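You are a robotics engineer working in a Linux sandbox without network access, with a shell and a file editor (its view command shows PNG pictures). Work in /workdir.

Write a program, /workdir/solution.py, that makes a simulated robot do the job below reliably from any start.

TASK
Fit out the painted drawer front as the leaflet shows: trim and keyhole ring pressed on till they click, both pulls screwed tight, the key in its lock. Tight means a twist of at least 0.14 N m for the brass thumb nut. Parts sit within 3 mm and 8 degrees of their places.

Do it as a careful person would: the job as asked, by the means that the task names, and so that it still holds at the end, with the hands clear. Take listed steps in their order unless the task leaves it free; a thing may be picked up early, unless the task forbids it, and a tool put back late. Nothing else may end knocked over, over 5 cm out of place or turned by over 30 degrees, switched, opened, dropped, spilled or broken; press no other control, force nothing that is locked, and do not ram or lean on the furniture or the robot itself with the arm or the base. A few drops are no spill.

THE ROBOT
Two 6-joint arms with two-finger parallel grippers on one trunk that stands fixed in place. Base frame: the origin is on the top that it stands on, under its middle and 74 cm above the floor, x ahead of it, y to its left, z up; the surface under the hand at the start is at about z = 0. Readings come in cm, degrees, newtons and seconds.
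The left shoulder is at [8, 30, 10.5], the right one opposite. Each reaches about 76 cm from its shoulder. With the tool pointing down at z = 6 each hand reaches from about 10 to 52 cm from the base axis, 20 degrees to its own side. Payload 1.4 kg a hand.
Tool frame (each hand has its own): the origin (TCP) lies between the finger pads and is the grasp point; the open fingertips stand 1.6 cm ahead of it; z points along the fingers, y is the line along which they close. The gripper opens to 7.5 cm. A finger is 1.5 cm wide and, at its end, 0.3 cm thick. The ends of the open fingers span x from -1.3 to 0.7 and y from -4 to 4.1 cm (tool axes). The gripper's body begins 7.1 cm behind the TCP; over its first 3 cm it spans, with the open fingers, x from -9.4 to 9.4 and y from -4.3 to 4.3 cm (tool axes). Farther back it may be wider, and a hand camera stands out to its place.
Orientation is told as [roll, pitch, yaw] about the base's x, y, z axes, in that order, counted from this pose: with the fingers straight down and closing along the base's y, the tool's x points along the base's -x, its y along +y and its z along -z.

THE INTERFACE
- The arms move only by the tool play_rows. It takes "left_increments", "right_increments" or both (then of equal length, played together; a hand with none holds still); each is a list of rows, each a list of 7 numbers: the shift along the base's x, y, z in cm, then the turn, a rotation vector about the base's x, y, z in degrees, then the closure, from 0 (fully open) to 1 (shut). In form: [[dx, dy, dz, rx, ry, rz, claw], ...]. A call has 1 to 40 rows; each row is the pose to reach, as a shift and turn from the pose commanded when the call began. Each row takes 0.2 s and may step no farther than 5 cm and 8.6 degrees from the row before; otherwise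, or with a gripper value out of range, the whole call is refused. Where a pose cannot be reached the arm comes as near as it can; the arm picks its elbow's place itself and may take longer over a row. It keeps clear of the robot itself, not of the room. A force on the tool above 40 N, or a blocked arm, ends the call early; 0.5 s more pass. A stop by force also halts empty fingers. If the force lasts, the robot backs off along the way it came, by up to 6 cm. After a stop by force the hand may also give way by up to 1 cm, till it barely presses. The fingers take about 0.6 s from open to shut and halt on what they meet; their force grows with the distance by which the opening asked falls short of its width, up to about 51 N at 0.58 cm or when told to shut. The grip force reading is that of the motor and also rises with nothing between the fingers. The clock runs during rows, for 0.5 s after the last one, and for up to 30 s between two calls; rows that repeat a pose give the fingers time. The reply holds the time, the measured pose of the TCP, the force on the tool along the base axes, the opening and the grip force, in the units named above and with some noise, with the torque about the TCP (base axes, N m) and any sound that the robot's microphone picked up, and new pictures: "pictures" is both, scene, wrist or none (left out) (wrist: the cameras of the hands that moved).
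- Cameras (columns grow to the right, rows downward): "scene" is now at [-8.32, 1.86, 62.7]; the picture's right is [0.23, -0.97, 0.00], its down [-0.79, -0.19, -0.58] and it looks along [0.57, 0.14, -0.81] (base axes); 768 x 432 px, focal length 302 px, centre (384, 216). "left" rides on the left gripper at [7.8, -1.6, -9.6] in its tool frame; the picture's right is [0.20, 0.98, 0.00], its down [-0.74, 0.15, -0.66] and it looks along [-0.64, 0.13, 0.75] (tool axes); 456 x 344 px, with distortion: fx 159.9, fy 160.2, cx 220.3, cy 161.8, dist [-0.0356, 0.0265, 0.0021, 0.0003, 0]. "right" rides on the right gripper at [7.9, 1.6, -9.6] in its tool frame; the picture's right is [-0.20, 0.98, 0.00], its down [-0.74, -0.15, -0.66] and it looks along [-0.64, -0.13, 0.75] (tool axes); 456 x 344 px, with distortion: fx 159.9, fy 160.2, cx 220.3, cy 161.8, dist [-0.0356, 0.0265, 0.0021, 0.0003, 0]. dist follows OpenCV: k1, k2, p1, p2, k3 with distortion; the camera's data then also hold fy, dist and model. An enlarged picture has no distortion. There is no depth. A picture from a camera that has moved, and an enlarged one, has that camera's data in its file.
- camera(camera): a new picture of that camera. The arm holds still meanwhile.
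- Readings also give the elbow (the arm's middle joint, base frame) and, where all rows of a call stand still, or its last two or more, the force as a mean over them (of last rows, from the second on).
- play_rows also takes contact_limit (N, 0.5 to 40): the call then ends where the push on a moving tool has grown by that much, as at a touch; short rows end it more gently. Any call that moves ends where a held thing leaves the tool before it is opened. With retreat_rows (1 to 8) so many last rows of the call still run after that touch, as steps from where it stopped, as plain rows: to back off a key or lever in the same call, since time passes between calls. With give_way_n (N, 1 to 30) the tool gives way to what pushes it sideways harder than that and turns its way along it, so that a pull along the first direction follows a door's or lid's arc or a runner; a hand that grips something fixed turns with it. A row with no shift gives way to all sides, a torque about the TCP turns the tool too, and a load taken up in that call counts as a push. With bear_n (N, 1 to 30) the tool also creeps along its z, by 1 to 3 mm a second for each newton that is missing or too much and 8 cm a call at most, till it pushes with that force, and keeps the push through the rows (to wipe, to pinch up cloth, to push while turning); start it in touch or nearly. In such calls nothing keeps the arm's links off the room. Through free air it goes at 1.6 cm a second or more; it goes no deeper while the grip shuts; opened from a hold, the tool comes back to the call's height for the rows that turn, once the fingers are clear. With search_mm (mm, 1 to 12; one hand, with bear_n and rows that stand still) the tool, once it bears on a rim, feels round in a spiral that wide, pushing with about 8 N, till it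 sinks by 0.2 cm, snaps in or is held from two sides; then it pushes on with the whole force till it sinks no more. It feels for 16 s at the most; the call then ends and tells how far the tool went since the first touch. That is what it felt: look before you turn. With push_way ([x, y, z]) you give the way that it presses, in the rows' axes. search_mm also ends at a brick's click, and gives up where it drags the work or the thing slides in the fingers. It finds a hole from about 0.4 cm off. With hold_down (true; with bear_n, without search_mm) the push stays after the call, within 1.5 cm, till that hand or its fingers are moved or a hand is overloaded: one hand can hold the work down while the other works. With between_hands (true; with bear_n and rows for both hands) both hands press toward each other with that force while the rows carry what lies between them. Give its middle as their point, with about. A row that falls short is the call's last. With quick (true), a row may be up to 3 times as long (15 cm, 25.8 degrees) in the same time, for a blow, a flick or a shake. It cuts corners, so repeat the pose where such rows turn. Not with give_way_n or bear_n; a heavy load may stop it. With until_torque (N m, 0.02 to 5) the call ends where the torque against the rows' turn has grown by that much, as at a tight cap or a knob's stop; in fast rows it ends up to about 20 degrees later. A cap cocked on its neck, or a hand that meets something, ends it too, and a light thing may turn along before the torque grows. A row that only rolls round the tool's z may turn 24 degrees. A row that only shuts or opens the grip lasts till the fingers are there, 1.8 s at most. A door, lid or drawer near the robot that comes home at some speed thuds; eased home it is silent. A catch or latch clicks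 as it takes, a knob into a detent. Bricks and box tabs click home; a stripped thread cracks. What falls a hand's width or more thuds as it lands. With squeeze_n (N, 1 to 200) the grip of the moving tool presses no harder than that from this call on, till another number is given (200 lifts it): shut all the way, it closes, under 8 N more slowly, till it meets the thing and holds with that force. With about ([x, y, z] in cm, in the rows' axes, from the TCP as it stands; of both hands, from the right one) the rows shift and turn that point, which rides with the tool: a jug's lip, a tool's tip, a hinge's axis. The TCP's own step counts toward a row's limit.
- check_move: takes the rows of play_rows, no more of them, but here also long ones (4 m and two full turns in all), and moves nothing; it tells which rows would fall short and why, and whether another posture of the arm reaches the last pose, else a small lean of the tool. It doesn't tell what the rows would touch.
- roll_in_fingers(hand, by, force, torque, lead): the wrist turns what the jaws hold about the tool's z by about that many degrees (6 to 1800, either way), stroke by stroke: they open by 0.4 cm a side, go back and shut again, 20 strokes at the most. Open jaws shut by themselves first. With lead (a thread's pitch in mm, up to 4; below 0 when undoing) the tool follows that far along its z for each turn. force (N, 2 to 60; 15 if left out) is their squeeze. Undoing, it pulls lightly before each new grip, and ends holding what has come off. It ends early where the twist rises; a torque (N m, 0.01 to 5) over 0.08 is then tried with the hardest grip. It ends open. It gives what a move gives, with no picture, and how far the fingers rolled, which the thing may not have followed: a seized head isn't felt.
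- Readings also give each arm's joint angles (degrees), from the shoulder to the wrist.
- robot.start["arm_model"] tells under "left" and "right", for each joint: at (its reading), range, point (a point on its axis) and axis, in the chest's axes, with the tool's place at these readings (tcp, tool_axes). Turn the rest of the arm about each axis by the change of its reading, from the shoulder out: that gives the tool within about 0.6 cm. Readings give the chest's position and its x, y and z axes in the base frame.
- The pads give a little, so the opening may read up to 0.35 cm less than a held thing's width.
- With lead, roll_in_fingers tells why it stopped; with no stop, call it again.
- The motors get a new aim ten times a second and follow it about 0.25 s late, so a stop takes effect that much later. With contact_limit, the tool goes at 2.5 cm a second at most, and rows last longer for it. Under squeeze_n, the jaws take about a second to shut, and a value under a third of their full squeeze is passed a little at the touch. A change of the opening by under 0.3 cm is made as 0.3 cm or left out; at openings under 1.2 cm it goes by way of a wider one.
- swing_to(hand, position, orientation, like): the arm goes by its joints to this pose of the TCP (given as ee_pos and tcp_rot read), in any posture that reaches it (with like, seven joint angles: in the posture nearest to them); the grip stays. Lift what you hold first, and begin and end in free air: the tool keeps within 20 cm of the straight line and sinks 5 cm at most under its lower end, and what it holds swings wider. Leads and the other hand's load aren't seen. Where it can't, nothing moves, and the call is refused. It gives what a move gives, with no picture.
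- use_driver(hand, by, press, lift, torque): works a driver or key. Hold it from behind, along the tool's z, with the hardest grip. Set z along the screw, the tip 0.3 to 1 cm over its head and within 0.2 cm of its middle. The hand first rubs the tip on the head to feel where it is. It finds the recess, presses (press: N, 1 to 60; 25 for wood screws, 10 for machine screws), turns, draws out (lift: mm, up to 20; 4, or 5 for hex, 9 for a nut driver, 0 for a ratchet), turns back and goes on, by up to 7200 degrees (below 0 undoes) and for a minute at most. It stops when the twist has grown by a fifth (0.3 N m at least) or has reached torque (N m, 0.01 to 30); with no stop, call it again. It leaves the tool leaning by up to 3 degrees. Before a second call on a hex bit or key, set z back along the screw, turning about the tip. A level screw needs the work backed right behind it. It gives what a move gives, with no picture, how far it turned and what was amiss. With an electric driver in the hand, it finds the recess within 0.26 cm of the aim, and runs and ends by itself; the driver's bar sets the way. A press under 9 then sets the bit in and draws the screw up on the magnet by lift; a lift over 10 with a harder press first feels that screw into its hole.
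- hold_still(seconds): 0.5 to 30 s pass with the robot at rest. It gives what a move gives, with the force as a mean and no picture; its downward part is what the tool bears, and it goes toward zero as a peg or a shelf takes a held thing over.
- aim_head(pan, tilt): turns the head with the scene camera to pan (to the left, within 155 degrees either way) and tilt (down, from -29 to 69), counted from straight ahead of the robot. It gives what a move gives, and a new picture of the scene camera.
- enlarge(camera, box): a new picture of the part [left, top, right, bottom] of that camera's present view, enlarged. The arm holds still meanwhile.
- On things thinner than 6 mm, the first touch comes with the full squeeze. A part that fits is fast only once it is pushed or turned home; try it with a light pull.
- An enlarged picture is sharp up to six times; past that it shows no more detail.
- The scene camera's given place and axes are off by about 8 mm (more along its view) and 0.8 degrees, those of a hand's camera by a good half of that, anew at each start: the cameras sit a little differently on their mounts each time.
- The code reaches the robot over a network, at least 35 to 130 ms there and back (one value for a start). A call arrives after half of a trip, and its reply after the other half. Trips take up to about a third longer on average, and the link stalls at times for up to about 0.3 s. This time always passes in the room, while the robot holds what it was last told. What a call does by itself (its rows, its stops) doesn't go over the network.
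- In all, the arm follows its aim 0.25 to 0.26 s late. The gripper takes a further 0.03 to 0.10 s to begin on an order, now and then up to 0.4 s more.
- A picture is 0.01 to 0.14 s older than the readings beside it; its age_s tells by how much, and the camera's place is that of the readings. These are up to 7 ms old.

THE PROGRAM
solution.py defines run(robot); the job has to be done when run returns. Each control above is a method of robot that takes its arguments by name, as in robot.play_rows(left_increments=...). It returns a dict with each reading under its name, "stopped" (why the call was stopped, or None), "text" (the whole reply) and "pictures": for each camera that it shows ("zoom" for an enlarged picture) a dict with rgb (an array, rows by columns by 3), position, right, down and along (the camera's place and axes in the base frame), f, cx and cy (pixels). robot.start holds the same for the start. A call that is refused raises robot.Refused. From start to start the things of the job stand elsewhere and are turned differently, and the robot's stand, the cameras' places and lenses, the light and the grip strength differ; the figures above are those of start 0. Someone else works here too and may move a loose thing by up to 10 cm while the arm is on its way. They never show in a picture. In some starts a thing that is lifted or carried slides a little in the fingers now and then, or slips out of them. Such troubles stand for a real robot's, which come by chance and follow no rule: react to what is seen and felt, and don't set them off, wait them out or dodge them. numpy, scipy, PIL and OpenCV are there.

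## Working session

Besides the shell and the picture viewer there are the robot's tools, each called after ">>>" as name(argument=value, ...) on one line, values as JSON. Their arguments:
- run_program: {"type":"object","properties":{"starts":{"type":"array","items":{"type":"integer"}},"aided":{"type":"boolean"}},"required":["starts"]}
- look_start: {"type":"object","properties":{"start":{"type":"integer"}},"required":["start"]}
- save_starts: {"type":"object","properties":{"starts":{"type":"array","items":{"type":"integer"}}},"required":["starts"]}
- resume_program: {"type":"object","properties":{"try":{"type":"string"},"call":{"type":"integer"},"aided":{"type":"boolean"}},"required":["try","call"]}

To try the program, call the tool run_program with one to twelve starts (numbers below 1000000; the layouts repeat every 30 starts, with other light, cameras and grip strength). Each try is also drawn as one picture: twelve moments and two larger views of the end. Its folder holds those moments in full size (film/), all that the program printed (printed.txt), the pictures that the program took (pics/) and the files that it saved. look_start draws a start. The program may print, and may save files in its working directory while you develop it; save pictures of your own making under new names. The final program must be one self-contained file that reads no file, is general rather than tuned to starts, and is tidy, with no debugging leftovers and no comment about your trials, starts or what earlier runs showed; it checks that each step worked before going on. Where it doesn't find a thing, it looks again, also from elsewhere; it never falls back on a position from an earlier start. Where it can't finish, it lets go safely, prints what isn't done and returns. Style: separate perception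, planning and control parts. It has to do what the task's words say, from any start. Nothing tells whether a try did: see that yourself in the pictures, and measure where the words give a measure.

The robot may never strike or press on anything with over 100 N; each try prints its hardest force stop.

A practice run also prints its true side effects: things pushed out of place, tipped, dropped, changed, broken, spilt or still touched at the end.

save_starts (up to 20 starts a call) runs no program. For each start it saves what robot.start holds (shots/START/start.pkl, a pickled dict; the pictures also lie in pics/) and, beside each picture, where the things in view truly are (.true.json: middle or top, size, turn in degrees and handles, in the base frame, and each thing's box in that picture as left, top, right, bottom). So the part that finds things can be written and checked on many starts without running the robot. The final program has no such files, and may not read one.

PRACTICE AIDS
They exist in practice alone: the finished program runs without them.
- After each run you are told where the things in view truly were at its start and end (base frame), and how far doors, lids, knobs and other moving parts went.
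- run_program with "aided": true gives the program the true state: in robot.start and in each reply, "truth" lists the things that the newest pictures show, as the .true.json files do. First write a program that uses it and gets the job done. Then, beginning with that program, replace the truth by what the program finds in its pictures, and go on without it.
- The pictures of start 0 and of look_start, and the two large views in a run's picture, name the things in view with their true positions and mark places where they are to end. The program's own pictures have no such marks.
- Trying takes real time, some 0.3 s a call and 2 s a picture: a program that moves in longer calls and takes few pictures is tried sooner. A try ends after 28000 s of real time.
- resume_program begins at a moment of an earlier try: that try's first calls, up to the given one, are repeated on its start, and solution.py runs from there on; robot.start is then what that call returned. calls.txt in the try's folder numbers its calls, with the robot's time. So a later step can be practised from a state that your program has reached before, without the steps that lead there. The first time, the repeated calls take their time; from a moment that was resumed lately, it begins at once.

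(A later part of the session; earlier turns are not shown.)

```bash
cd /workdir; cat src/p25*.py src/p27*.py
```

```text
# ======================================================================================
# Models: the kit, its parts and the gripper
# The kit frame has its origin on the middle of the board's top, x away from the robot, y to its left.
# ======================================================================================

SHEET_LEVEL, TABLE_LEVEL = -2.0, -3.4
SHEET_OUTLINE, BOARD_OUTLINE = rectangle(16.44, 41.93, (5.78, 0)), rectangle(8.95, 23.94)
SIGNS = (1, -1)
LONG_SEAT_X, SHORT_SEAT_Y, LONG_PEG, SHORT_PEG = 7.1, 22.1, 15.0, 3.0
STUD_X, STUD_YS, STUD_HEIGHT = 1.6, (10.3, 16.7), 1.75
BARREL, BARREL_HEIGHT, LOCK_DEPTH = (0.4, 0.0), 0.8, 2.0
PEG_HEIGHT = 0.69
LEAF_SEAT = (0.555, 4.42)
LEAF_PEGS = ((1.3, 4.7), (-1.1, 3.8))
LEAF_OUTLINE = np.c_[
    [3.59, 2.12, 1.89, 0.81, 0.30, -0.59, -1.20, -1.90, -2.41, -3.19,
     -3.49, -2.27, -1.32, -0.80, 0.18, 0.81, 1.49, 2.11, 2.50, 3.00],
    [1.72, 1.54, 2.11, 1.65, 2.12, 1.45, 1.71, 0.85, 0.92, -0.14,
     -1.35, -2.04, -1.65, -2.12, -1.46, -1.72, -0.86, -0.91, 0.04, 0.25]]
PLATE_QUARTER = np.array([(1.4, 0.6), (1.7, 1.42), (1.2, 2.2), (1.68, 3.12), (1.19, 4.0), (1.29, 4.71), (0.58, 5.42)])
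PLATE_THICKNESS, EYE_THICKNESS, EYE_SPACING = 0.5, 0.6, 3.2
KEY_BOW, KEY_HOLDER = 4.6, (20.3, -38.5)
LEAFLET_LEAN = 33


def peg(centre):
    return (lathe([(0.3, 0), (0.3, PEG_HEIGHT - 0.11)], "peg", centre, 20)
            + lathe([(0.3, PEG_HEIGHT - 0.11), (0.2, PEG_HEIGHT)], "peg_top", centre, 20))


def board_pieces():
    pieces = prism(BOARD_OUTLINE, SHEET_LEVEL, 0, "paint", "paint_side", weight=0)[:-1]
    pieces += face(BOARD_OUTLINE, 0, "paint", weight=0.3)
    pegs = []
    for s in SIGNS:
        pieces += face(rectangle(0.63, 19.73, (s * LONG_SEAT_X, 0)), 0, "bare")
        pieces += face(rectangle(4.73, 0.63, (0, s * SHORT_SEAT_Y)), 0, "bare")
        pieces += face((0.87 * LEAF_OUTLINE + [0.5, 4.445]) * [1, s], 0, "bare")
        pegs += [(x, s * y) for x, y in LEAF_PEGS]
        for t in SIGNS:
            pieces += face(circle(1.405, (s * LONG_SEAT_X, t * SHORT_SEAT_Y)), 0, "bare")
            pegs += [(s * LONG_SEAT_X, t * SHORT_SEAT_Y), (s * LONG_SEAT_X, t * LONG_PEG),
                     (s * SHORT_PEG, t * SHORT_SEAT_Y)]
        for y in STUD_YS:
            pieces += lathe([(0.3, 0), (0.3, STUD_HEIGHT - 0.23), (0.2, STUD_HEIGHT)], "steel", (STUD_X, s * y), 20)
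    pieces += [piece for centre in pegs for piece in peg(centre)]
    pieces += lathe([(0.584, 0), (0.584, BARREL_HEIGHT)], "barrel", BARREL)
    pieces += face(circle(0.584, BARREL), BARREL_HEIGHT, "bright_steel") + face(circle(0.29, BARREL), BARREL_HEIGHT, "hole")
    return pieces


def block(half_x, half_y, centre, height, weight=0.0):
    return prism(rectangle(half_x, half_y, centre), SHEET_LEVEL, SHEET_LEVEL + height, "block", "block_side", weight=weight)


def sheet_pieces():
    """The plywood sheet with the jig round the board and the rests of the pulls and the key."""
    pieces = prism(SHEET_OUTLINE, TABLE_LEVEL, SHEET_LEVEL, "sheet", "ply_edge", weight=0)[:-1]
    pieces += face(SHEET_OUTLINE, SHEET_LEVEL, "sheet", weight=0.5)
    for s in SIGNS:
        pieces += block(0.8, 4.29, (1.1, s * 33.5), 0.45, 0.3)
        for t in SIGNS:
            pieces += block(0.6, 2.5, (s * 9.6, t * 21.5), 1.0) + block(2.5, 0.6, (s * 6.5, t * 24.6), 1.0)
            pieces += block(2.08, 0.29, (-7.2, s * 34.5 + t * 2.2), 0.8)
    return pieces + block(1.4, 1.4, KEY_HOLDER, 2.0, 0.5)


def moulding_pieces(length):
    pieces = prism(rectangle(0.785, length / 2 - 0.02), 0, 1.03, "walnut", "walnut_side")
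    for y in np.linspace(-1, 1, length) * (length / 2 - 0.595):
        pieces += bead(0.437, 1.14, 0.22, "gold", (0, y))
    return pieces


def disc(radius, height, side, end):
    return face(circle(radius), 0, end, -1) + lathe([(radius, 0), (radius, height)], side) + face(circle(radius), height, end)


def washer(radius, bore, height, side, end):
    return disc(radius, height, side, end) + face(circle(bore), height, "bore") + face(circle(bore), 0, "bore", -1)


def rosette_pieces():
    pieces = disc(1.69, 1.07, "walnut_side", "walnut") + bead(0.48, 1.24, 0.24, "orange")
    return pieces + [piece for centre in circle(0.983, count=8) for piece in bead(0.368, 1.24, 0.18, "gold", centre)]


def leaf_pieces(side):
    return prism(LEAF_OUTLINE * [1, side], 0, 1.11, "teal", "teal_side")


def plate_pieces():
    half = np.vstack([[(1.89, 0)], PLATE_QUARTER, [(0, 6)], PLATE_QUARTER[::-1] * [-1, 1]])
    pieces = prism(np.vstack([half, -half]), 0, 0.47, "brass_face", "brass")
    for s in SIGNS:
        hole = circle(0.355, (0, s * EYE_SPACING))
        pieces += face(hole, 0.47, "bore") + face(hole, 0, "bore", -1)
    boss = lathe([(0.9, 0.47), (0.9, 1.15), (0.5, 1.4)], "brass_face")[0]
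    return pieces + [Piece(boss.points * [1, 1.6, 1], boss.material, None, boss.level, 0)]


def bail_pieces():
    arm = np.array([(-0.7, 3.2, 0.3, 0.27), (-1.57, 3.29, 0.3, 0.28), (-2.71, 3.61, 0.3, 0.37), (-3.8, 3.1, 0.3, 0.465),
                    (-4.16, 1.95, 0.3, 0.385), (-4.3, 1.16, 0.3, 0.385)])
    knuckle = lathe([(0.46, -1.17), (0.77, -0.68), (0.77, 0.68), (0.46, 1.17)], "brass")
    pieces = moved(knuckle, make_pose(rotation(90 * X_AXIS), (-4.3, 0, 0.3)))
    for s in SIGNS:
        eye = washer(0.85, 0.36, EYE_THICKNESS, "brass", "brass_face")
        pieces += tube(arm * [1, s, 1, 1], "brass") + moved(eye, flat_pose(0, s * EYE_SPACING, 0))
    return pieces


def nut_pieces():
    return (lathe([(1.135, 0.12), (1.135, 1.025)], "brass")
            + lathe([(0.795, 1.6), (0.605, 2.085)], "bore") + lathe([(0.605, 2.085), (0.12, 2.4)], "brass_face"))


def key_pieces():
    bow = moved(washer(1.2, 0.55, 0.5, "key", "key_face"), make_pose(rotation(90 * Y_AXIS), (-0.25, 0, KEY_BOW)))
    return lathe([(0.12, 0), (0.23, 0.15), (0.23, KEY_BOW - 1.19)], "key") + bow


def leaflet_points(shares, widths):
    """Points of the leaning leaflet, from its foot (share 0) up to its head (share 1)."""
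    return np.multiply.outer(shares, 31 * rotation(LEAFLET_LEAN * Y_AXIS)[:, 2]) + np.multiply.outer(widths, 21.2 * Y_AXIS)


def leaflet_pieces():
    """The leaflet, a little enlarged, as a flight of narrow strips."""
    return [Piece(leaflet_points(share + np.array([-1, -1, 1, 1]) / 60, np.array([-1, 1, 1, -1]) * 1.03), "paper",
                  rotation(LEAFLET_LEAN * Y_AXIS) @ -X_AXIS, -8, 0) for share in np.linspace(0, 1, 41)]


KIT = Shape(sheet_pieces() + board_pieces())

OPEN_GAP, FINGERTIP = 7.5, 1.45
FINGER_TIP = [(0.62, 0, 1.38), (0.57, 0.294, 1.38), (-0.51, 0, 1.385), (-0.51, 0.294, 1.385)]
FINGER_WAIST = [(-0.03, 0, -1.33), (0.61, 0.769, -1.34), (-1.77, 0, -0.04), (-1.77, 0.615, -0.04)]
FINGER_ROOT = [(-0.73, 0.271, -4.94), (0.665, 2.458, -5.41), (-5.39, 0.271, -3.92), (-5.39, 1.966, -3.92)]


def box_points(low, high):
    return np.array(list(itertools.product(*zip(low, high))), float)


def finger_pieces(gap):
    return [Piece((np.array(points) + [0, gap / 2, 0]) * [1, s, 1], "finger")
            for s in SIGNS for points in (FINGER_TIP + FINGER_WAIST, FINGER_WAIST + FINGER_ROOT)]


def limbs_shape(limbs):
    """Rods round limbs, given as (start, end, radius), that only hide things."""
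    rods = [piece for start, end, radius in limbs for piece in tube([(*start, radius), (*end, radius)], "finger")]
    return Shape(moved(rods, np.eye(4), 0))


def gripper_shape(gap):
    """The fingers, whose edges count, and the carriages and housing, which only hide things."""
    reach = gap / 2 + 2.7
    boxes = [((-6.2, -reach, -7.5), (0.7, reach, -5.6)), ((-8, -5.2, -13), (0, 5.2, -7))]
    return Shape(finger_pieces(gap) + [Piece(box_points(*box), "finger", None, -8, 0) for box in boxes])


@dataclass(eq=False)
class Kind:
    """A kind of part. Its frame has its origin under it and z up, as it sits on the board."""
    name: str
    shape: Shape
    fixing: str            # "click", "lay", "screw" or "insert"
    seats: list            # its places on the board
    holes: list            # where it goes over its pegs, studs or barrel
    entry: float           # the height above its seat at which it first meets them
    symmetry: int          # how many turns about z leave it looking the same
    pinches: list          # (middle of the pads, the tool's turns about z, width, cost); turn 0 closes along y
    floor: float = 0.25    # fingertips that come from above stay over this
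    play: float = 1.4      # the fingers come opened this much wider than it is
    drop: float = 0.0      # it is let go this high above its seat
    rests: tuple = (0,)    # the tilts about y at which it may be found
    stops: tuple = (0,)    # the tilts at which it may be put down for a new grasp
    rights: float = 0.0    # let go at this tilt, it still falls back on its base
    sight: float = 0.0     # the camera sees its lower end from this many degrees off its axis
    bites: tuple = ((0, 0), (-0.36, 5))    # (how much farther the fingers may reach than the pinch says, cost)

    @property
    def spins(self):
        """The turns about z that stand in for further pinches of a round part."""
        return self.symmetry if self.symmetry > 2 else 1

    def hole_offsets(self, pose, seat):
        """How far the holes of a part in this pose are from their places on the seat."""
        holes = at_height(self.holes, 0)
        return apply(pose, holes) - apply(nearest_turn(seat, self.symmetry, pose), holes)

    def is_on(self, pose, seat):
        """Whether a part in this pose has gone onto the pegs, studs or barrel of the seat."""
        offsets = self.hole_offsets(pose, seat)
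        highest = {"lay": 0.35, "screw": self.entry + 0.2}.get(self.fixing, self.entry - 0.2)
        aside = np.linalg.norm(offsets[:, :2], axis=1).max()
        return tilt_of(pose) < 10 and aside < (0.6 if self.fixing == "insert" else 0.35) and offsets[:, 2].max() < highest


LEAST_QUALITY, SURE_QUALITY = 0.3, 0.72


@dataclass(eq=False)
class Part:
    kind: Kind
    pose: np.ndarray
    quality: float = 0.5   # how well a picture has shown it to lie so
    evidence: float = 1.0  # how much of that picture it explains
    seat: np.ndarray = None

    def is_sure(self):
        """A tilted part looks much alike at other tilts, so it takes a better match to be sure of it."""
        return self.quality > (SURE_QUALITY if tilt_of(self.pose) < 15 else 0.9)

    def outline(self):
        return apply(self.pose, self.kind.shape.skin)

    def middle(self):
        return apply(self.pose, (self.kind.shape.low + self.kind.shape.high) / 2)


def across(width, z, places=(0,), pegs=np.inf):
    """Pinches across a long part, the dearer the farther they are from its middle."""
    return [((0, y, z), (90, -90), width, 0.4 * abs(y) + 6 * (y / pegs) ** 2) for y in places]


def mirrored(y):
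    return [(0, s * y) for s in SIGNS]


PULL_Y = sum(STUD_YS) / 2
NUT_SEAT_Z = PLATE_THICKNESS + EYE_THICKNESS
LONG_MOULDING = Kind(
    "long moulding", Shape(moulding_pieces(40)), "click", [flat_pose(s * LONG_SEAT_X, 0, 0) for s in SIGNS],
    mirrored(LONG_PEG), PEG_HEIGHT, 2, across(1.56, 0.65, (0, 2, -2, 4, -4, 7, -7), LONG_PEG))
SHORT_MOULDING = Kind(
    "short moulding", Shape(moulding_pieces(10)), "click", [flat_pose(0, s * SHORT_SEAT_Y, 0, 90) for s in SIGNS],
    mirrored(SHORT_PEG), PEG_HEIGHT, 2, across(1.56, 0.65, (0, 1.5, -1.5, 3, -3), SHORT_PEG))
ROSETTE = Kind(
    "rosette", Shape(rosette_pieces()), "click",
    [flat_pose(s * LONG_SEAT_X, t * SHORT_SEAT_Y, 0) for s in SIGNS for t in SIGNS],
    [(0, 0)], PEG_HEIGHT, 8, [((0, 0, 0.65), (0, 15, 30), 3.38, 0)], rests=(0, 37, 90, 180), stops=(0, 90, 180), rights=45)
LEAVES = [Kind(
    name, Shape(leaf_pieces(s)), "click", [flat_pose(LEAF_SEAT[0], s * LEAF_SEAT[1], 0)],
    (np.array(LEAF_PEGS) - LEAF_SEAT) * [1, s], PEG_HEIGHT, 1, [((0, 0, 0.65), (s * 22, s * 22 + 180), 3.7, 0)])
    for name, s in (("left leaf", 1), ("right leaf", -1))]
RING = Kind(
    "keyhole ring", Shape(washer(1.3, 0.62, 0.9, "brass", "brass_face")), "click", [flat_pose(*BARREL, 0)],
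    [(0, 0)], BARREL_HEIGHT, 24, [((0, 0, 0.6), (0,), 2.58, 0)], floor=0.2,
    rests=(0, 45, 90), stops=(0, 90), rights=45)
PLATE = Kind(
    "back plate", Shape(plate_pieces()), "lay", [flat_pose(STUD_X, s * PULL_Y, 0) for s in SIGNS],
    mirrored(EYE_SPACING), STUD_HEIGHT, 2, across(3.8, 0.2), floor=-0.3, play=0.9, drop=0.55)
BAIL = Kind(
    "bail", Shape(bail_pieces()), "lay", [flat_pose(STUD_X, s * PULL_Y, PLATE_THICKNESS) for s in SIGNS],
    mirrored(EYE_SPACING), STUD_HEIGHT - PLATE_THICKNESS, 1, [((-4.3, 0, 0.3), (90, -90), 1.54, 0)], floor=-0.15, drop=0.15)
NUT = Kind(
    "thumb nut", Shape(nut_pieces()), "screw", [flat_pose(STUD_X, s * y, NUT_SEAT_Z) for s in SIGNS for y in STUD_YS],
    [(0, 0)], STUD_HEIGHT - NUT_SEAT_Z, 24, [((0, 0, 0.6), (0,), 2.2, 0)], floor=0.2, drop=0.55,
    rests=(0, 90, 120), stops=(0, 90, 120), rights=30)
KEY = Kind(
    "key", Shape(key_pieces()), "insert", [flat_pose(*BARREL, BARREL_HEIGHT - LOCK_DEPTH)], [(0, 0)], LOCK_DEPTH, 2,
    across(0.45, KEY_BOW) + [((x, 0, KEY_BOW), (0, 180), 2.4, 8) for x in (0.3, -0.3)],
    rests=(0, 90), stops=(90,), sight=26, bites=((0.7, 0), (0, 5), (-0.36, 8)))
KEY_IN_HOLDER, BESIDE_HOLDER = flat_pose(*KEY_HOLDER, SHEET_LEVEL), np.array([-3.8, 10.5, 0.1])
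LEAFLET_ORDER = [LONG_MOULDING, SHORT_MOULDING, ROSETTE, *LEAVES, RING, PLATE, BAIL, NUT, KEY]
```

```bash
cd /workdir; cat src/p35*.py src/p28*.py
```

```text
# ======================================================================================
# Perception: finding the kit and its loose parts
# ======================================================================================

# The tones of the parts' materials, how widely they scatter, and the materials that have them.
LOOKS = [((0.28, 1.0, 2.35), (0.07, 0.22, 0.17), ("brass", "brass_face", "bore", "gold", "orange")),
         ((0.29, 0.41, 2.05), (0.06, 0.1, 0.17), ("walnut", "walnut_side")),
         ((-0.7, -0.18, 2.3), (0.2, 0.2, 0.18), ("teal", "teal_side")),
         ((0.08, 0.18, 2.36), (0.04, 0.09, 0.1), ("key", "key_face"))]
LOOK_OF = np.array([next((i for i, look in enumerate(LOOKS) if name in look[2]), -1) for name in MATERIALS])
GROUND_SCATTER = np.array([0.035, 0.08, 0.13], np.float32)
SEARCHED = rectangle(30, 55, (5, 0))


def within(points, outline):
    return np.all((points[..., :2] > outline.min(axis=0)) & (points[..., :2] < outline.max(axis=0)), axis=-1)


def is_upright_key(kind, pose):
    return kind is KEY and tilt_of(pose) < 45


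def in_socket(kind, pose, sockets=(KEY_IN_HOLDER, *KEY.seats)):
    """Whether this is the key in its holder or its lock, the only places where it can stand."""
    return is_upright_key(kind, pose) and any(np.linalg.norm((pose - socket)[:2, 3]) < 0.8 for socket in sockets)


def in_holder(kind, pose):
    return in_socket(kind, pose, [KEY_IN_HOLDER])


def leeway(kind, pose):
    """The covariance of the pose of a part that is believed to rest so."""
    if in_socket(kind, pose):
        shift, rise, tilt = (0.03, 0.02, 0.2) if in_holder(kind, pose) else (0.03, 0.15, 1)
    else:
        shift, rise, tilt = 0.5, 0.15, 8 if tilt_of(pose) > 5 else 3
    return spread(np.array([shift, shift, rise]), np.array([tilt, tilt, 10]))


def find_kit(view):
    """The fit of the kit to a view given in the base frame, by way of the board's paint."""
    cell, half = 0.5, 140
    places = np.dstack([*(np.indices((2 * half, 2 * half)) - half) * cell + [[[30]], [[0]]],
                        np.full((2 * half, 2 * half), -TABLE_LEVEL)])
    pixels = view.project(places)
    warmth = tones(view.sample(pixels))[..., :2].sum(axis=2)
    painted = (warmth > np.median(warmth) + 0.7) & view.inside(pixels)
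    guesses = []
    for yaw in range(-45, 46, 3):
        stencil = np.zeros((121, 121), np.float32)
        corners = apply(flat_pose(0, 0, 0, yaw), at_height(BOARD_OUTLINE, 0))[:, 1::-1] / cell + 60
        cv2.fillPoly(stencil, [np.round(corners).astype(np.int32)], 1)
        stencil = 2 * stencil - cv2.dilate(stencil, np.ones((9, 9)))
        cover = cv2.filter2D(painted.astype(np.float32), -1, stencil, borderType=cv2.BORDER_CONSTANT)
        guesses.append((cover.max(), flat_pose(*places.reshape(-1, 3)[cover.argmax()], yaw)))
    guess = max(guesses, key=lambda guess: guess[0])[1]
    return fit_shape([view], KIT, guess, spread(np.array([1.5, 1.5, 0.8]), np.array([0.8, 0.8, 2])), 9, enough=0.8, tries=12)


def find_leaflet(view):
    """The pose of the leaflet that stands behind the sheet, by the brightness of its margin."""
    along, ends = np.linspace(0.05, 0.95, 10), np.ones(10)
    shares, widths = np.r_[along, along, ends, 0 * ends], np.r_[ends, -ends, 2 * along - 1, 2 * along - 1]
    outward = leaflet_points(np.repeat([0, 0, 1, -1], 10) / 60, np.repeat([1, -1, 0, 0], 10) / 42)
    places = np.array(list(itertools.product(np.arange(23.5, 36, 0.4), np.arange(-25, 25, 0.5), [TABLE_LEVEL])))
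    guesses = []
    for yaw in range(-10, 11, 2):
        inner, outer = (view.project(places[:, None] + apply(flat_pose(0, 0, 0, yaw), leaflet_points(shares, widths) + side * outward))
                        for side in SIGNS[::-1])
        steps = np.clip(tones(view.sample(inner))[..., 2] - tones(view.sample(outer))[..., 2], -0.1, 0.1)
        scores = (steps * view.inside(outer)).sum(axis=1)
        guesses.append((scores.max(), flat_pose(*places[scores.argmax()], yaw)))
    return max(guesses, key=lambda guess: guess[0])[1]


def smooth_field(places, values, scatter):
    """A polynomial function of place through most of the values."""
    x, y = ((places[:, :2] - places[:, :2].mean(axis=0)) / (places[:, :2].std(axis=0) + 2)).T.astype(np.float32)
    terms = np.stack([np.ones_like(x), x, y, x * x, x * y, y * y, x ** 3, x ** 4], axis=1)
    middle, some = np.median(values, axis=0), slice(None, None, len(x) // 2000 + 1)
    factors = np.zeros((8, 3))
    for width in (8, 5, 3, 2, 1.5, 1.5):
        misses = (values[some] - middle - terms[some] @ factors) / (scatter * width)
        weighted = terms[some] / (1 + (misses ** 2).sum(axis=1, keepdims=True)) ** 2
        factors = np.linalg.solve(weighted.T @ terms[some] + 2 * np.eye(8), weighted.T @ (values[some] - middle))
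    return middle + terms @ factors.astype(np.float32)


class Finder:
    """Finds the parts that a view shows besides the known scenery and the bodies of the robot."""

    def __init__(self, view, scenery, relief, robot):
        self.view, self.scenery, self.relief, self.robot = view, [(scenery, np.eye(4))], relief, robot
        self.coarse = coarse = view.halved() if view.focal > 250 else view
        drawing = Drawing(coarse, self.scenery + robot)
        materials, self.levels = drawing.material_map(), drawing.level_map()
        self.places = coarse.on_level(np.dstack(np.indices(materials.shape)[::-1]) + 0.5, self.levels[..., None])
        tone = tones(coarse.smooth)
        sheet = materials == MATERIALS.index("sheet")
        if sheet.sum() > 200:
            tone += tones(COLOURS["sheet"]) - np.median(tone[sheet], axis=0)
        self.table = materials == MATERIALS.index("table")
        self.strangeness = np.full(materials.shape, np.nan, np.float32)
        for name in (*GROUNDS, "ply_edge", "block_side", "paint_side"):
            shown = materials == MATERIALS.index(name)
            usual = shown & within(self.places, rectangle(24, 49, (3, 0)))
            if usual.sum() > 30:
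                field = smooth_field(self.places[usual], tone[usual], GROUND_SCATTER)
                expected = np.tile(np.median(field, axis=0), (shown.sum(), 1))
                expected[usual[shown]] = field
                self.strangeness[shown] = np.linalg.norm((tone[shown] - expected) / GROUND_SCATTER, axis=1)
        self.odds = np.array([np.minimum(self.strangeness, 4.0) - np.linalg.norm((tone - np.float32(mean)) / np.float32(scatter), axis=2)
                              for mean, scatter, _ in LOOKS])
        self.odds = np.clip(np.nan_to_num(self.odds) / 1.5, -1, 1)
        borders = cv2.morphologyEx(materials, cv2.MORPH_GRADIENT, np.ones((3, 3))) > 0
        self.odds[:, borders] *= 0.45

    def clutter(self):
        """A relief of the foreign things on the table, whose height is guessed."""
        pixels = self.coarse.project(Relief.places())
        foreign = self.coarse.sample(pixels, (self.table & (self.strangeness > 2.5)).astype(np.uint8)) * self.coarse.inside(pixels)
        foreign = cv2.morphologyEx(foreign, cv2.MORPH_OPEN, Relief.brush(0.9))
        foreign = cv2.morphologyEx(foreign, cv2.MORPH_CLOSE, np.ones((31, 31)))
        relief = Relief()
        relief.heights += 4 * foreign
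        return relief

    def stencils(self, kind, pose):
        """The corner of a window round the part, and for each look the pixels in it that would have it."""
        low, high = self.coarse.window(apply(pose, kind.shape.corners), 1)
        looks = LOOK_OF[Drawing(self.coarse.cropped(low, high), [(kind.shape, pose)]).material_map()]
        return low, [(look, (looks == look).astype(np.float32)) for look in np.unique(looks) if look >= 0]

    def support(self, kind, pose, reach):
        """The best shift of the part within the reach, the pixels that then speak for it, and its area."""
        low, stencils = self.stencils(kind, pose)
        if not stencils:
            return np.zeros(2), 0, 1
        first = np.maximum(low - reach, 0)
        last = low + stencils[0][1].shape[::-1] + reach
        window = np.s_[first[1]:last[1], first[0]:last[0]]
        odds = self.odds[(slice(None), *window)]
        higher = self.levels[window] > apply(pose, kind.shape.points)[:, 2].min() + 0.5
        least = np.where(higher, -0.15, -1).astype(np.float32)
        shared = odds[[look for look, _ in stencils]].max(axis=0)
        votes = sum(cv2.matchTemplate(np.maximum((odds[look] + shared) / 2, least), stencil, cv2.TM_CCORR)
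                    for look, stencil in stencils)
        _, most, _, corner = cv2.minMaxLoc(votes)
        return first + corner - low, most, sum(stencil.sum() for _, stencil in stencils)

    def guesses(self, kind, rows, columns):
        """The likeliest poses of a kind of part on a blob of pixels."""
        pixels, level = np.c_[columns, rows] + 0.5, self.levels[rows, columns].min()
        places = self.coarse.on_level(pixels, level + 0.7)
        middle, centre = places.mean(axis=0), (kind.shape.low + kind.shape.high) / 2
        along = np.linalg.eigh(np.cov(places[:, :2].T))[1][:, 1]
        reach = (np.ptp(pixels, axis=0) / 2).astype(int) + 3
        best, step = [], 30 if kind.shape.radius < 2 else 15
        for tilt in kind.rests:
            found = []
            for yaw in np.arange(0, 360 / (kind.symmetry if tilt % 180 == 0 else 1), step):
                axes = rotation((np.degrees(np.arctan2(along[1], along[0])) + yaw) * Z_AXIS) @ rotation(tilt * Y_AXIS)
                height = level - ((kind.shape.points - centre) @ axes[2]).min()
                pose = make_pose(axes, self.coarse.on_level(pixels.mean(axis=0), height) - axes @ centre)
                shift, votes, area = self.support(kind, pose, reach)
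                if area > 6 * len(pixels):
                    break
                target = self.coarse.on_level(pixels.mean(axis=0) + shift, height)
                found.append((votes / self.coarse.scale(middle) ** 2, votes / area, make_pose(axes, target - axes @ centre)))
            best += sorted(found, key=lambda guess: -guess[0])[:2 if tilt % 180 else 1 if kind.spins > 1 else 4]
        return best

    def fitted(self, kind, pose, expected=False):
        """The part of this kind that fits best near the pose. If it isn't expected there, its colours must fit too."""
        if is_upright_key(kind, pose) and not in_socket(kind, pose):
            return Part(kind, pose, 0.0)
        width = 0.7 * self.view.scale(pose[:3, 3])
        view = self.view.cropped(*self.view.window(apply(pose, kind.shape.corners), width + 12))
        fit = fit_shape([view], kind.shape, pose, leeway(kind, pose), width, self.scenery, self.robot,
                        SURE_QUALITY if expected else 0, 5)
        _, votes, area = self.support(kind, fit.pose, 0)
        quality = fit.match * (1 if expected else min(1, max(votes, 0) / area / 0.6))
        return Part(kind, fit.pose, quality, max(votes, 1) * (max(fit.match, 0.01) / self.coarse.scale(pose[:3, 3])) ** 2)

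    def refitted(self, part):
        """The part as this picture shows it, if it still lies about where it was believed to."""
        poses = turns_of(KEY_IN_HOLDER, 8)[:4] if in_holder(part.kind, part.pose) else [part.pose]
        return max((self.fitted(part.kind, pose, True) for pose in poses), key=lambda fit: fit.quality)

    def explain(self, kinds, rows, columns):
        """The parts that could make a blob, the likeliest first."""
        guesses = [(*guess, kind) for kind in kinds for guess in self.guesses(kind, rows, columns) if guess[1] > 0.15]
        most = max((guess[0] for guess in guesses), default=0)
        parts = [self.fitted(kind, landing) for area, _, pose, kind in guesses if area > 0.55 * most
                 for landing in self.relief.landings(kind.shape, pose, pose[:3, 3] - self.view.pose[:3, 3])]
        parts = [part for part in parts if part.quality > LEAST_QUALITY and self.view.shows(part.outline())]
        return sorted(parts, key=lambda part: -part.evidence)

    def strike_out(self, part, blobs):
        drawn = Drawing(self.coarse, [(part.kind.shape, part.pose)]).ids > 0
        about = cv2.dilate(drawn.astype(np.uint8), np.ones((5, 5))) > 0
        self.odds[:, drawn], self.strangeness[about], blobs[about] = 0, 0, 0

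    def search(self, kinds, expected=()):
        """For each thing in view that may be one of these kinds of part, the ways to explain it."""
        looks = np.unique([LOOK_OF[MATERIALS.index(piece.material)] for kind in kinds for piece in kind.shape.pieces])
        blobs = ((self.odds[looks].max(axis=0) > 0.5) & within(self.places, SEARCHED)).astype(np.uint8)
        blobs = cv2.morphologyEx(cv2.morphologyEx(blobs, cv2.MORPH_CLOSE, np.ones((3, 3))), cv2.MORPH_OPEN, np.ones((3, 3)))
        refits = [self.refitted(part) for part in expected]
        things = [[part] for part in refits if part.is_sure()]
        for thing in things:
            self.strike_out(thing[0], blobs)
        for _ in range(60):
            count, labels, sizes, middles = cv2.connectedComponentsWithStats(blobs)
            areas = [size / self.coarse.scale(self.places[int(row), int(column)]) ** 2
                     for size, (column, row) in zip(sizes[1:, cv2.CC_STAT_AREA], middles[1:])]
            if count < 2 or max(areas) < 1.0:
                break
            rows, columns = np.nonzero(labels == 1 + np.argmax(areas))
            parts = self.explain(kinds, rows, columns)
            if parts:
                things.append(parts)
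                self.strike_out(parts[0], blobs)
            else:
                blobs[rows, columns] = 0
        for part in refits:
            same = [thing for thing in things if np.linalg.norm(thing[0].middle() - part.middle()) < 1.5]
            if not same:
                things.append([part])
            elif part.quality > LEAST_QUALITY and not part.is_sure():
                same[0][:] = sorted([*same[0], part], key=lambda other: -other.evidence)
        return things


def survey(bench, view, robot, doubted=()):
    """Adds to the bench the parts that the view shows, and looks anew at those in doubt."""
    kinds = [kind for kind in LEAFLET_ORDER if kind is not KEY and bench.free_seats(kind)] or [KEY]
    hidden = (Drawing(view, robot).ids > 0).astype(np.uint8)
    plain = [part for part in bench.loose() if view.shows(part.outline()) and view.scale(part.middle()) > 10
             and view.sample(view.project(part.outline()[None]), hidden).mean() < 0.2]
    expected = [part for part in bench.loose() if part in doubted or part in plain and part.quality < SURE_QUALITY]
    finder = Finder(view, bench.scenery(expected), bench.relief(expected), robot)
    bench.revise(finder.search(kinds, expected), expected)
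    return finder


class Relief:
    """The heights of things that stand on the table, on a grid."""
    CELL, CORNER, CELLS = 0.15, np.array([-36.0, -66.0]), (560, 880)

    def __init__(self, pieces=()):
        self.heights = np.full(self.CELLS, TABLE_LEVEL, np.float32)
        for piece in sorted(pieces, key=lambda piece: piece.points[:, 2].max()):
            cells = (((piece.points[:, :2] - self.CORNER) / self.CELL - 0.5)[:, ::-1] * 16).astype(np.int32)
            outline = cv2.convexHull(cells) if piece.normal is None else cells
            cv2.fillPoly(self.heights, [outline], float(piece.points[:, 2].max()), shift=4)
        self.widened = {}

    @classmethod
    def places(cls):
        """The middle of each cell, on the table."""
        grid = (np.stack(np.indices(cls.CELLS, np.float32), axis=-1) + 0.5) * cls.CELL + cls.CORNER
        return np.dstack([grid, np.full(cls.CELLS, TABLE_LEVEL)])

    @classmethod
    def brush(cls, radius):
        size = 2 * int(round(radius / cls.CELL)) + 1
        return cv2.getStructuringElement(cv2.MORPH_ELLIPSE, (size, size))

    def height(self, points, margin=0.0):
        """The greatest height within the margin round each point; with a margin below zero, the least."""
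        if margin not in self.widened:
            self.widened[margin] = (cv2.dilate if margin > 0 else cv2.erode)(self.heights, self.brush(abs(margin)))
        rows, columns = (np.clip(((points[..., axis] - self.CORNER[axis]) / self.CELL).astype(int), 0, self.CELLS[axis] - 1)
                         for axis in range(2))
        return self.widened[margin][rows, columns]

    def clearance(self, points, margin=0.0):
        """How far the lowest point of each set of points stays above things."""
        return (points[..., 2] - self.height(points, margin)).min(axis=-1)

    def unsunk(self, shape, pose):
        """The pose, raised where it has been measured a little too low."""
        depth = -self.clearance(apply(pose, shape.skin), -0.3)
        return raised(pose, depth * (0 < depth < 0.45))

    def landings(self, shape, pose, way):
        """The poses, along the way through the given one, in which the shape comes to lie on something."""
        way = way / -way[2]
        poses = np.array([shifted(pose, way * depth) for depth in np.arange(-6, 6, 0.2)])
        rooms = self.clearance(carry_points(poses, shape.skin), -0.15)
        touches = np.flatnonzero((rooms[:-1] > 0) & (rooms[1:] <= 0))
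        return [shifted(poses[index], way * min(rooms[index], 0.2)) for index in touches]

    def flat_spots(self, radius):
        """Places on and in front of the sheet where a disc of that radius would lie flat."""
        spots = np.array(list(itertools.product(np.arange(-18, 20), np.arange(-40, 41))))
        disc = np.vstack([circle(r, count=int(10 * r) + 1) for r in np.arange(radius, 0, -0.6)])
        heights = self.height(spots[:, None] + disc, 0.45)
        return np.c_[spots, heights[:, 0]][np.ptp(heights, axis=1) < 0.05]


class Bench:
    """What is known to be on the table."""

    def __init__(self):
        self.parts, self.refuted, self.made = [], [], {}
        self.leaflet, self.clutter = [], Relief()
        self.expect_key()

    def expect_key(self):
        """The key is hard to make out from afar, so it is looked for in its holder."""
        if not any(part.kind is KEY for part in self.parts):
            self.parts.append(Part(KEY, KEY_IN_HOLDER, 1.0))

    def loose(self, kind=None):
        return [part for part in self.parts if part.seat is None and kind in (None, part.kind)]

    def free_seats(self, kind):
        return [seat for seat in kind.seats if not any(part.seat is seat for part in self.parts)]

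    def seats_under(self, part):
        return [seat for seat in self.free_seats(part.kind) if part.kind.is_on(part.pose, seat)]

    def knows_all(self, quality=0.0):
        """Whether as many loose parts have been seen, and that well, as the board has free seats for."""
        return sum(part.quality > quality for part in self.loose()) == sum(len(self.free_seats(kind)) for kind in LEAFLET_ORDER)

    def forget(self, part):
        self.parts = [other for other in self.parts if other is not part]

    def refute(self, part):
        """Forgets a part that hasn't been where or as it was seen, and distrusts its place."""
        self.forget(part)
        self.refuted.append(part.pose[:3, 3])

    def doubts(self, part):
        return sum(np.linalg.norm(place - part.pose[:3, 3]) < 2 for place in self.refuted)

    def revise(self, things, outdated):
        """Takes in newly seen things, each a list of the parts that it may be, the likeliest first.

        Each thing becomes one part at most, and of each kind no more are kept than the board has seats for.
        """
        things = things + [[part] for part in self.loose() if part not in outdated]
        options = []
        for index, thing in enumerate(things):
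            options += [(part.quality * (part.evidence / thing[0].evidence) ** 2 * 0.8 ** self.doubts(part), index, part)
                        for part in thing]
        chosen = {}
        for merit, index, part in sorted(options, key=lambda option: -option[0]):
            room = len(self.free_seats(part.kind)) - sum(other.kind is part.kind for other in chosen.values())
            if index not in chosen and room > 0 and merit > LEAST_QUALITY:
                chosen[index] = part
        self.parts = [part for part in self.parts if part.seat is not None] + list(chosen.values())

    def remembered(self, make, parts):
        key = (make, len(self.leaflet), *((part.kind.name, part.pose.tobytes(), part.seat is None) for part in parts))
        if key not in self.made:
            pieces = KIT.pieces + self.leaflet
            for part in parts:
                pieces += moved(part.kind.shape.pieces, part.pose, 0 if part.seat is None else 0.3)
            self.made = dict([*self.made.items()][-3:] + [(key, make(pieces))])
        return self.made[key]

    def scenery(self, without=()):
        """The kit and the parts as one shape, in which the edges of loose parts don't count."""
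        return self.remembered(Shape, [part for part in self.parts if part not in without])

    def relief(self, without=()):
        return self.remembered(Relief, [part for part in self.parts if part not in without])
```

```bash
cd /workdir; cat src/p60*.py
```

```text
# ======================================================================================
# Planning: clearance, routes and grasps
# ======================================================================================

def finger_samples():
    """Points on the faces of the finger on the +y side, with the jaws shut."""
    sections = np.array([FINGER_TIP, FINGER_WAIST, FINGER_ROOT])
    sections[0, :, 2] = FINGERTIP
    sections = np.vstack([np.linspace(sections[0], sections[1], 8), np.linspace(sections[1], sections[2], 4)[1:]])
    return np.vstack([np.linspace(section[:2], section[2:], 5).reshape(-1, 3) for section in sections])


def housing_samples():
    """Points on the gripper's carriages, its motors and its camera."""
    def grid(*ranges):
        return np.array(list(itertools.product(*(np.linspace(*r) for r in ranges))))
    motors = np.vstack([at_height(circle(3.2, (-4.4, 0), 8), z) for z in (-11, -15, -19)])
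    return np.vstack([grid((-8, 0.7, 5), (-5.5, 5.5, 7), (-7, -7, 1)), grid((2, 9.4, 5), (-3, 3, 4), (-11, -8.2, 2)), motors])


FINGER_SAMPLES, HOUSING_SAMPLES = finger_samples(), housing_samples()
PAD, CAMERA_PLACE = np.array([-0.05, 0, FINGERTIP - 0.4]), np.array([7.9, 0, -9.0])
LEAVING_PLAY = 0.8


def both_fingers(gap):
    finger = FINGER_SAMPLES + [0, gap / 2, 0]
    return np.vstack([finger, finger * [1, -1, 1]])


def tool_axes(yaw, lean=0.0):
    """The fingers turned about z from straight down, and leaning about the line along which they close."""
    return rotation(yaw * Z_AXIS) @ rotation(lean * Y_AXIS) @ FINGERS_DOWN


def distance_to_segment(points, start, end):
    run = end - start
    share = np.clip(((points - start) * run).sum(axis=-1) / (run * run).sum(axis=-1), 0, 1)
    return np.linalg.norm(points - start - share[..., None] * run, axis=-1)


def shortfall(room, wanted, scale):
    return np.clip((wanted - room) / scale, 0, 1)


class Workspace:
    """Where one arm can hold its gripper, given the rest of the robot and the things on the table.

    The rest of the robot is a list of limbs (start, end, radius); caution is the price of each centimetre nearer to it.
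    """
    HOVER, AMPLE_ROOM = 3.0, 7.0

    def __init__(self, errors, others, relief, clutter, caution):
        self.errors, self.linkage, self.others = errors, errors.linkage, others
        self.relief, self.clutter, self.caution = relief, clutter, caution

    def room_to_robot(self, poses, angles):
        points = carry_points(poses, np.vstack([HOUSING_SAMPLES[::2], both_fingers(4)[::40]]))
        shoulders, elbows = (joint[..., None, :] for joint in self.linkage.upper_arms(angles))
        limbs = [(shoulders, elbows, LIMB_RADIUS), self.linkage.limbs(self.linkage.rest)[0], *self.others]
        return np.min([distance_to_segment(points, start, end).min(axis=-1) - radius for start, end, radius in limbs], axis=0)

    def costs(self, poses, gap):
        """How ill each pose suits the tool with that opening; infinite where it can't be taken."""
        costs = np.full(len(poses), np.inf)
        upright = np.flatnonzero((np.abs(poses[:, 2, 1]) < 0.52) & (poses[:, 2, 2] < -0.55))
        angles = self.errors.angles_for(poses[upright])
        above = self.errors.angles_for(raised(poses[upright], self.HOVER))
        slack = np.minimum(self.linkage.slack(angles), self.linkage.slack(above) + 2)
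        reachable = np.flatnonzero(slack > 0)
        for some in np.array_split(reachable, len(reachable) // 500 + 1):
            costs[upright[some]] = self.prices(poses[upright[some]], angles[some], gap) + shortfall(slack[some], 6, 6)
        return costs

    def prices(self, poses, angles, gap):
        fingers, housing = carry_points(poses, both_fingers(gap)), carry_points(poses, HOUSING_SAMPLES)
        finger_room, housing_room = self.relief.clearance(fingers), self.relief.clearance(housing, 1.05)
        robot_room = self.room_to_robot(poses, angles)
        lean = np.degrees(np.arccos(np.clip(-poses[:, 2, 2], -1, 1)))
        prices = (15 * shortfall(finger_room, 0.1, 0.1) + 30 * shortfall(finger_room, 0, 0.6)
                  + 3 * shortfall(self.relief.clearance(fingers, 0.15), 0.1, 0.1)
                  + shortfall(self.relief.clearance(fingers, 0.45), 0.1, 0.3)
                  + 10 * shortfall(housing_room, 1.2, 0.8) + 10 * shortfall(robot_room, 2.5, 2)
                  + self.caution * np.maximum(self.AMPLE_ROOM - robot_room, 0)
                  + 8 * shortfall(self.clutter.clearance(housing, 1.05), 1.5, 3)
                  + (lean / 20) ** 2 + 20 * np.abs(poses[:, 2, 1]) + 0.3 * (angles[:, 5] / 100) ** 2)
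        return np.where((housing_room > 0) & (robot_room > 0), prices, np.inf)

    def vantage(self, places, aim, yaws):
        """The cost and the pose of the best way to have one of the places at the point `aim` of the tool's frame."""
        axes = [tool_axes(yaw, lean) for yaw in yaws for lean in range(-40, 41, 10)]
        poses = np.array([make_pose(turn, place - turn @ aim) for place in places for turn in axes])
        costs = self.costs(poses, OPEN_GAP) + np.repeat(0.1 * np.arange(len(places)), len(axes))
        return costs.min(), poses[costs.argmin()]

    def stroke(self, tool, centre):
        """The first pose and the angle of the longest clockwise turn that the tool can make about an upright axis."""
        poses = np.array([turned_about(tool, centre, -turn) for turn in range(0, 720, 6)])
        angles = self.errors.angles_for(poses)
        free = (self.linkage.slack(angles) > 0) & (self.room_to_robot(poses, angles) > 2)
        longest = max(np.split(poses, np.flatnonzero(~free)), key=len)
        return longest[min(1, len(longest) - 1)], 6 * max(len(longest) - 2, 0)

    def lifted(self, angles, level):
        """The angles with the tool raised to the level, leaning outward as far as its reach demands."""
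        pose = self.errors.true_pose(angles)
        if pose[2, 3] >= level:
            return angles
        hinge = self.linkage.chain(angles)[2][1]
        poses = np.array([nudged(pose, np.r_[0, 0, level - pose[2, 3], -lean * hinge]) for lean in range(0, 45, 3)])
        options = self.errors.angles_for(poses)
        slack = self.linkage.slack(options)
        if slack.max() < -2:
            return angles - [0, 1.2 * (level - pose[2, 3]), 0, 0, 0, 0]
        return options[np.argmax(np.minimum(slack, 0))]

    def route(self, start, goal, load):
        """Sets of angles that lead up, across and down to the goal; the load is points that ride with the tool."""
        options = []
        for level in (-2, 2, 4, 6, 8, 10, 13, 16, 20):
            nodes = [self.lifted(start, level), self.lifted(goal, level)]
            poses = np.array([self.errors.true_pose(angles) for angles in np.linspace(*nodes, 24)])
            points = carry_points(poses, np.vstack([HOUSING_SAMPLES, load]))
            rooms = self.clutter.clearance(points, 1.05)
            wanted = min(1.5, rooms[0], rooms[-1])
            options.append((max(0, 1.5 - self.relief.clearance(points, 1.5).min()) + 0.3 * (wanted - min(wanted, rooms.min())), nodes))
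            if options[-1][0] == 0:
                break
        return min(options, key=lambda option: option[0])[1] + [goal]


@dataclass
class Move:
    """One carry: a hand takes a part that lies at the source, with the grasp, and brings it to the goal."""
    side: str
    source: np.ndarray
    grasp: np.ndarray    # the tool's pose in the part's frame
    aside: float         # the open fingers come down this far off it, to keep clear of what is beside the part
    width: float         # none for a drag with the shut fingers
    goal: np.ndarray
    seat: np.ndarray     # None where the goal is only a stop for a new grasp
    cost: float

    def tool(self):
        return self.source @ self.grasp @ flat_pose(0, self.aside, 0)

    def resembles(self, other):
        step = step_between(self.tool(), other.tool())
        return self.side == other.side and np.linalg.norm(step[:3]) < 1.2 and np.linalg.norm(step[3:]) < 17


def grasps_of(kind):
    """The tool's poses in the part's frame, the part's width between the fingers in each, and what each costs."""
    leans = np.arange(-172.5, 181, 7.5) if len(kind.rests) > 1 else np.arange(-45, 46, 7.5)
    grasps = []
    for point, yaws, width, cost in kind.pinches:
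        for yaw, lean in itertools.product(yaws, leans):
            axes = tool_axes(yaw, lean)
            pose = make_pose(axes, point - axes @ PAD)
            if abs(lean) <= 45:
                pose = raised(pose, max(0, kind.floor - apply(pose, FINGER_SAMPLES)[:, 2].min()))
            hiding = 8 * shortfall(np.degrees(np.arccos(unit(apply(pose, CAMERA_PLACE))[2])), kind.sight, 10)
            grasps += [(pose @ flat_pose(0, 0, bite), width, cost + price + hiding) for bite, price in kind.bites]
    return map(np.array, zip(*grasps))


def toppled(kind, pose):
    """How a part comes to rest that is let go in this pose: a round one falls flat if it leans only a little."""
    if abs(pose[2, 2]) < np.cos(np.radians(kind.rights + 1)):
        return pose
    flat = make_pose(turn_onto(pose[:3, 2], np.sign(pose[2, 2]) * Z_AXIS) @ pose[:3, :3], pose[:3, 3])
    lowest = [apply(either, kind.shape.points)[:, 2].min() for either in (pose, flat)]
    return raised(flat, lowest[0] - lowest[1] - 0.1)


def pinched(grip, grasp):
    """The part's pose in the tool's frame, once the closing fingers have centred it and squared it up."""
    squared = make_pose(turn_onto(grip[:3, :3] @ grasp[:3, 1], Y_AXIS), PAD) @ shifted(grip, -PAD)
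    return shifted(squared, -Y_AXIS * (squared @ grasp)[1, 3])


class MovePlanner:
    """Plans how a part gets to a seat: in one carry or, where no grasp suits both ends, by way of stops."""
    STOP_COST, DIRECT_ENOUGH = 7.0, 9.0

    def __init__(self, kind, seats, spaces):
        self.kind, self.spaces, self.relief = kind, spaces, next(iter(spaces.values())).relief
        self.grasps, self.widths, self.grasp_costs = grasps_of(kind)
        self.seats = [seat for seat in seats for _ in range(kind.symmetry)]
        self.goals = np.vstack([turns_of(seat, kind.symmetry) for seat in seats])
        self.seating = self.table(raised(self.goals, kind.drop), LEAVING_PLAY)
        if kind.fixing == "screw":
            self.seating += np.where(self.grasps[:, 2, 2] < -0.999, 0, np.inf)
            for table, space in zip(self.seating, spaces.values()):
                spans = np.array([space.stroke(seat @ make_pose(FINGERS_DOWN, 2 * Z_AXIS), seat[:3, 3])[1] for seat in seats])
                table += np.repeat(np.where(spans > 90, 1000 / (spans + 1) - 4, np.inf), kind.symmetry)[:, None]
        unavoidable = (self.seating + self.grasp_costs).min(axis=(0, 2)).reshape(len(seats), -1).min(axis=1)
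        self.seating -= np.repeat(np.nan_to_num(unavoidable, posinf=0), kind.symmetry)[:, None]

    def table(self, poses, play, aside=0.0):
        """The cost for each arm of holding the part in each of the poses with each grasp."""
        costs = np.empty((len(self.spaces), len(poses), len(self.grasps)))
        for width in np.unique(self.widths):
            some = self.widths == width
            tools = (poses[:, None] @ self.grasps[some] @ flat_pose(0, aside, 0)).reshape(-1, 4, 4)
            for table, space in zip(costs, self.spaces.values()):
                table[:, some] = space.costs(tools, width + play).reshape(len(poses), -1)
        return costs

    def taking(self, pose, aside=0.0):
        return self.table(turns_of(pose, self.kind.spins), self.kind.play, aside) + self.grasp_costs + 3 * bool(aside)

    def spots(self):
        """Free places in easy reach of the one arm, of the other and of both."""
        spaces = list(self.spaces.values())
        spots = self.relief.flat_spots(min(self.kind.shape.radius, 2) + 1.8)
        spots = spots[spaces[0].clutter.height(spots, 6.0) == TABLE_LEVEL] if len(spots) else spots
        reaches = np.array([np.linalg.norm(spots[:, :2] - space.linkage.points[0, :2], axis=1) for space in spaces])
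        chosen = []
        for misfit in (*np.abs(reaches - 33), *[reaches.max(axis=0) + np.maximum(36 - reaches.min(axis=0), 0)] * 2):
            apart = [spot for spot in spots[np.argsort(misfit)] if all(np.linalg.norm(spot - other) > 7 for other in chosen)]
            chosen += apart[:1]
        return chosen

    def lying(self, spot, yaw, tilt):
        axes, shape = rotation(yaw * Z_AXIS) @ rotation(tilt * Y_AXIS), self.kind.shape
        middle = axes @ (shape.low + shape.high) / 2
        return make_pose(axes, spot - [middle[0], middle[1], (shape.points @ axes[2]).min() - 0.1])

    def ways_to_stop(self):
        """Poses in which the part may come to rest, each with the poses in which to let it go."""
        kind, yaws = self.kind, range(0, 360, 30)
        for spot, tilt in itertools.product(self.spots(), kind.stops):
            if tilt % 180 == 0 and kind.spins > 1:
                tilts = tilt + np.arange(-kind.rights, kind.rights + 1, 7.5)
                yield self.lying(spot, 0, tilt), np.array([self.lying(spot, *turn) for turn in itertools.product(yaws, tilts)])
            else:
                for pose in (self.lying(spot, yaw, tilt) for yaw in yaws):
                    if np.ptp(self.relief.height(apply(pose, kind.shape.skin), 0.6)) < 0.05:
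                        yield pose, turns_of(pose, min(kind.symmetry, 2))

    def stopping(self):
        """Poses in which to let go on the way, and for each arm and grasp the cost of that and of all that follows."""
        stops = list(self.ways_to_stop())
        if not stops:
            return self.goals[:0], self.seating[:, :0]
        taking = np.array([self.taking(rest).min(axis=1) for rest, _ in stops])
        releases = np.vstack([poses for _, poses in stops])
        stop_of = np.repeat(np.arange(len(stops)), [len(poses) for _, poses in stops])
        topples = np.radians([abs(tilt_of(pose) - tilt_of(rest)) for rest, poses in stops for pose in poses])
        leaving = self.table(releases, LEAVING_PLAY) + self.STOP_COST + topples[:, None]
        onward = self.seating.min(axis=1)
        for _ in range(3):
            costs = leaving + (taking + onward).min(axis=(1, 2))[stop_of, None]
            onward = np.minimum(onward, costs.min(axis=1))
        return releases, costs

    def detours(self, pose, others):
        """For each goal, how much longer the ways of this part and of the others of its kind then become."""
        ways = np.linalg.norm(np.array([pose, *others])[:, None, :3, 3] - self.goals[::self.kind.symmetry, :3, 3], axis=2)
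        rests = [np.delete(ways[1:], seat, axis=1) for seat in range(ways.shape[1])]
        totals = ways[0] + [rest[linear_sum_assignment(rest)].sum() for rest in rests]
        return np.repeat(totals - totals.min(), self.kind.symmetry)

    def best(self, pose, others, hands):
        """The first carry of the best way from this pose.

        `others` are the poses of the other loose parts of the kind; `hands` tells by side where the tools are now.
        """
        spun, asides = turns_of(pose, self.kind.spins), [0.0]
        taking = self.taking(pose)
        if taking.min() > self.DIRECT_ENOUGH / 3:
            asides += [s * (self.kind.play / 2 - 0.22) for s in SIGNS]
            taking = np.hstack([taking, *(self.taking(pose, aside) for aside in asides[1:])])
        sources = np.tile(spun, (len(asides), 1, 1))
        for costs, side in zip(taking, self.spaces):
            changes = sources[:, None] @ self.grasps - hands[side]
            ways = np.linalg.norm(changes[..., :2, 3], axis=2)
            costs += 0.25 * np.linalg.norm(changes[..., :3, :3], axis=(2, 3)) + 0.02 * ways + 0.4 * np.minimum(ways, 2.5)
        swing = np.linalg.norm((self.goals - pose)[:, :3, 1], axis=1) * max(self.kind.shape.radius - 5, 0)
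        goals, leaving = self.goals, self.seating + (0.5 * swing + 0.08 * self.detours(pose, others))[:, None]
        if (taking.min(axis=1) + leaving.min(axis=1)).min() > self.DIRECT_ENOUGH:
            goals, leaving = np.vstack([goals, self.stopping[0]]), np.hstack([leaving, self.stopping[1]])
        totals = taking.min(axis=1) + leaving.min(axis=1)
        arm, grasp = np.unravel_index(totals.argmin(), totals.shape)
        source, goal = taking[arm, :, grasp].argmin(), leaving[arm, :, grasp].argmin()
        return Move(list(self.spaces)[arm], sources[source], self.grasps[grasp], asides[source // len(spun)], self.widths[grasp],
                    goals[goal], self.seats[goal] if goal < len(self.seats) else None, totals.min())

    def is_blocked(self, move):
        """Whether the fingers would come down on something else than their places beside the part."""
        return np.isinf(move.cost) or self.relief.clearance(apply(move.tool(), both_fingers(move.width + self.kind.play))) < -0.35

    def drag(self, pose):
        """The best way to draw a part to where it is easier to take, with the shut fingers on its leading end; or none."""
        skin = apply(pose, self.kind.shape.skin)
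        ways = [way for length in (4, 9, 14) for way in at_height(circle(length, count=24), 0)
                if np.ptp(self.relief.height(skin + np.linspace(0.1, 1, 15)[:, None, None] * way)) < 0.1]
        if not ways:
            return None
        way = min(ways, key=lambda way: self.taking(shifted(pose, way)).min() + 0.1 * np.linalg.norm(way))
        leading = max((apply(pose, pinch[0]) for pinch in self.kind.pinches), key=way.dot)
        top = np.r_[leading[:2], skin[:, 2].max()]
        turns = itertools.starmap(tool_axes, itertools.product(range(0, 360, 15), range(-30, 31, 10)))
        tools = np.array([make_pose(axes, top - FINGERTIP * axes[:, 2]) for axes in turns])
        costs = np.array([space.costs(tools, 0) + space.costs(shifted(tools, way), 0) for space in self.spaces.values()])
        arm, tool = np.unravel_index(costs.argmin(), costs.shape)
        return Move(list(self.spaces)[arm], pose, inverse(pose) @ tools[tool], 0, 0, shifted(pose, way), None, costs.min())
```

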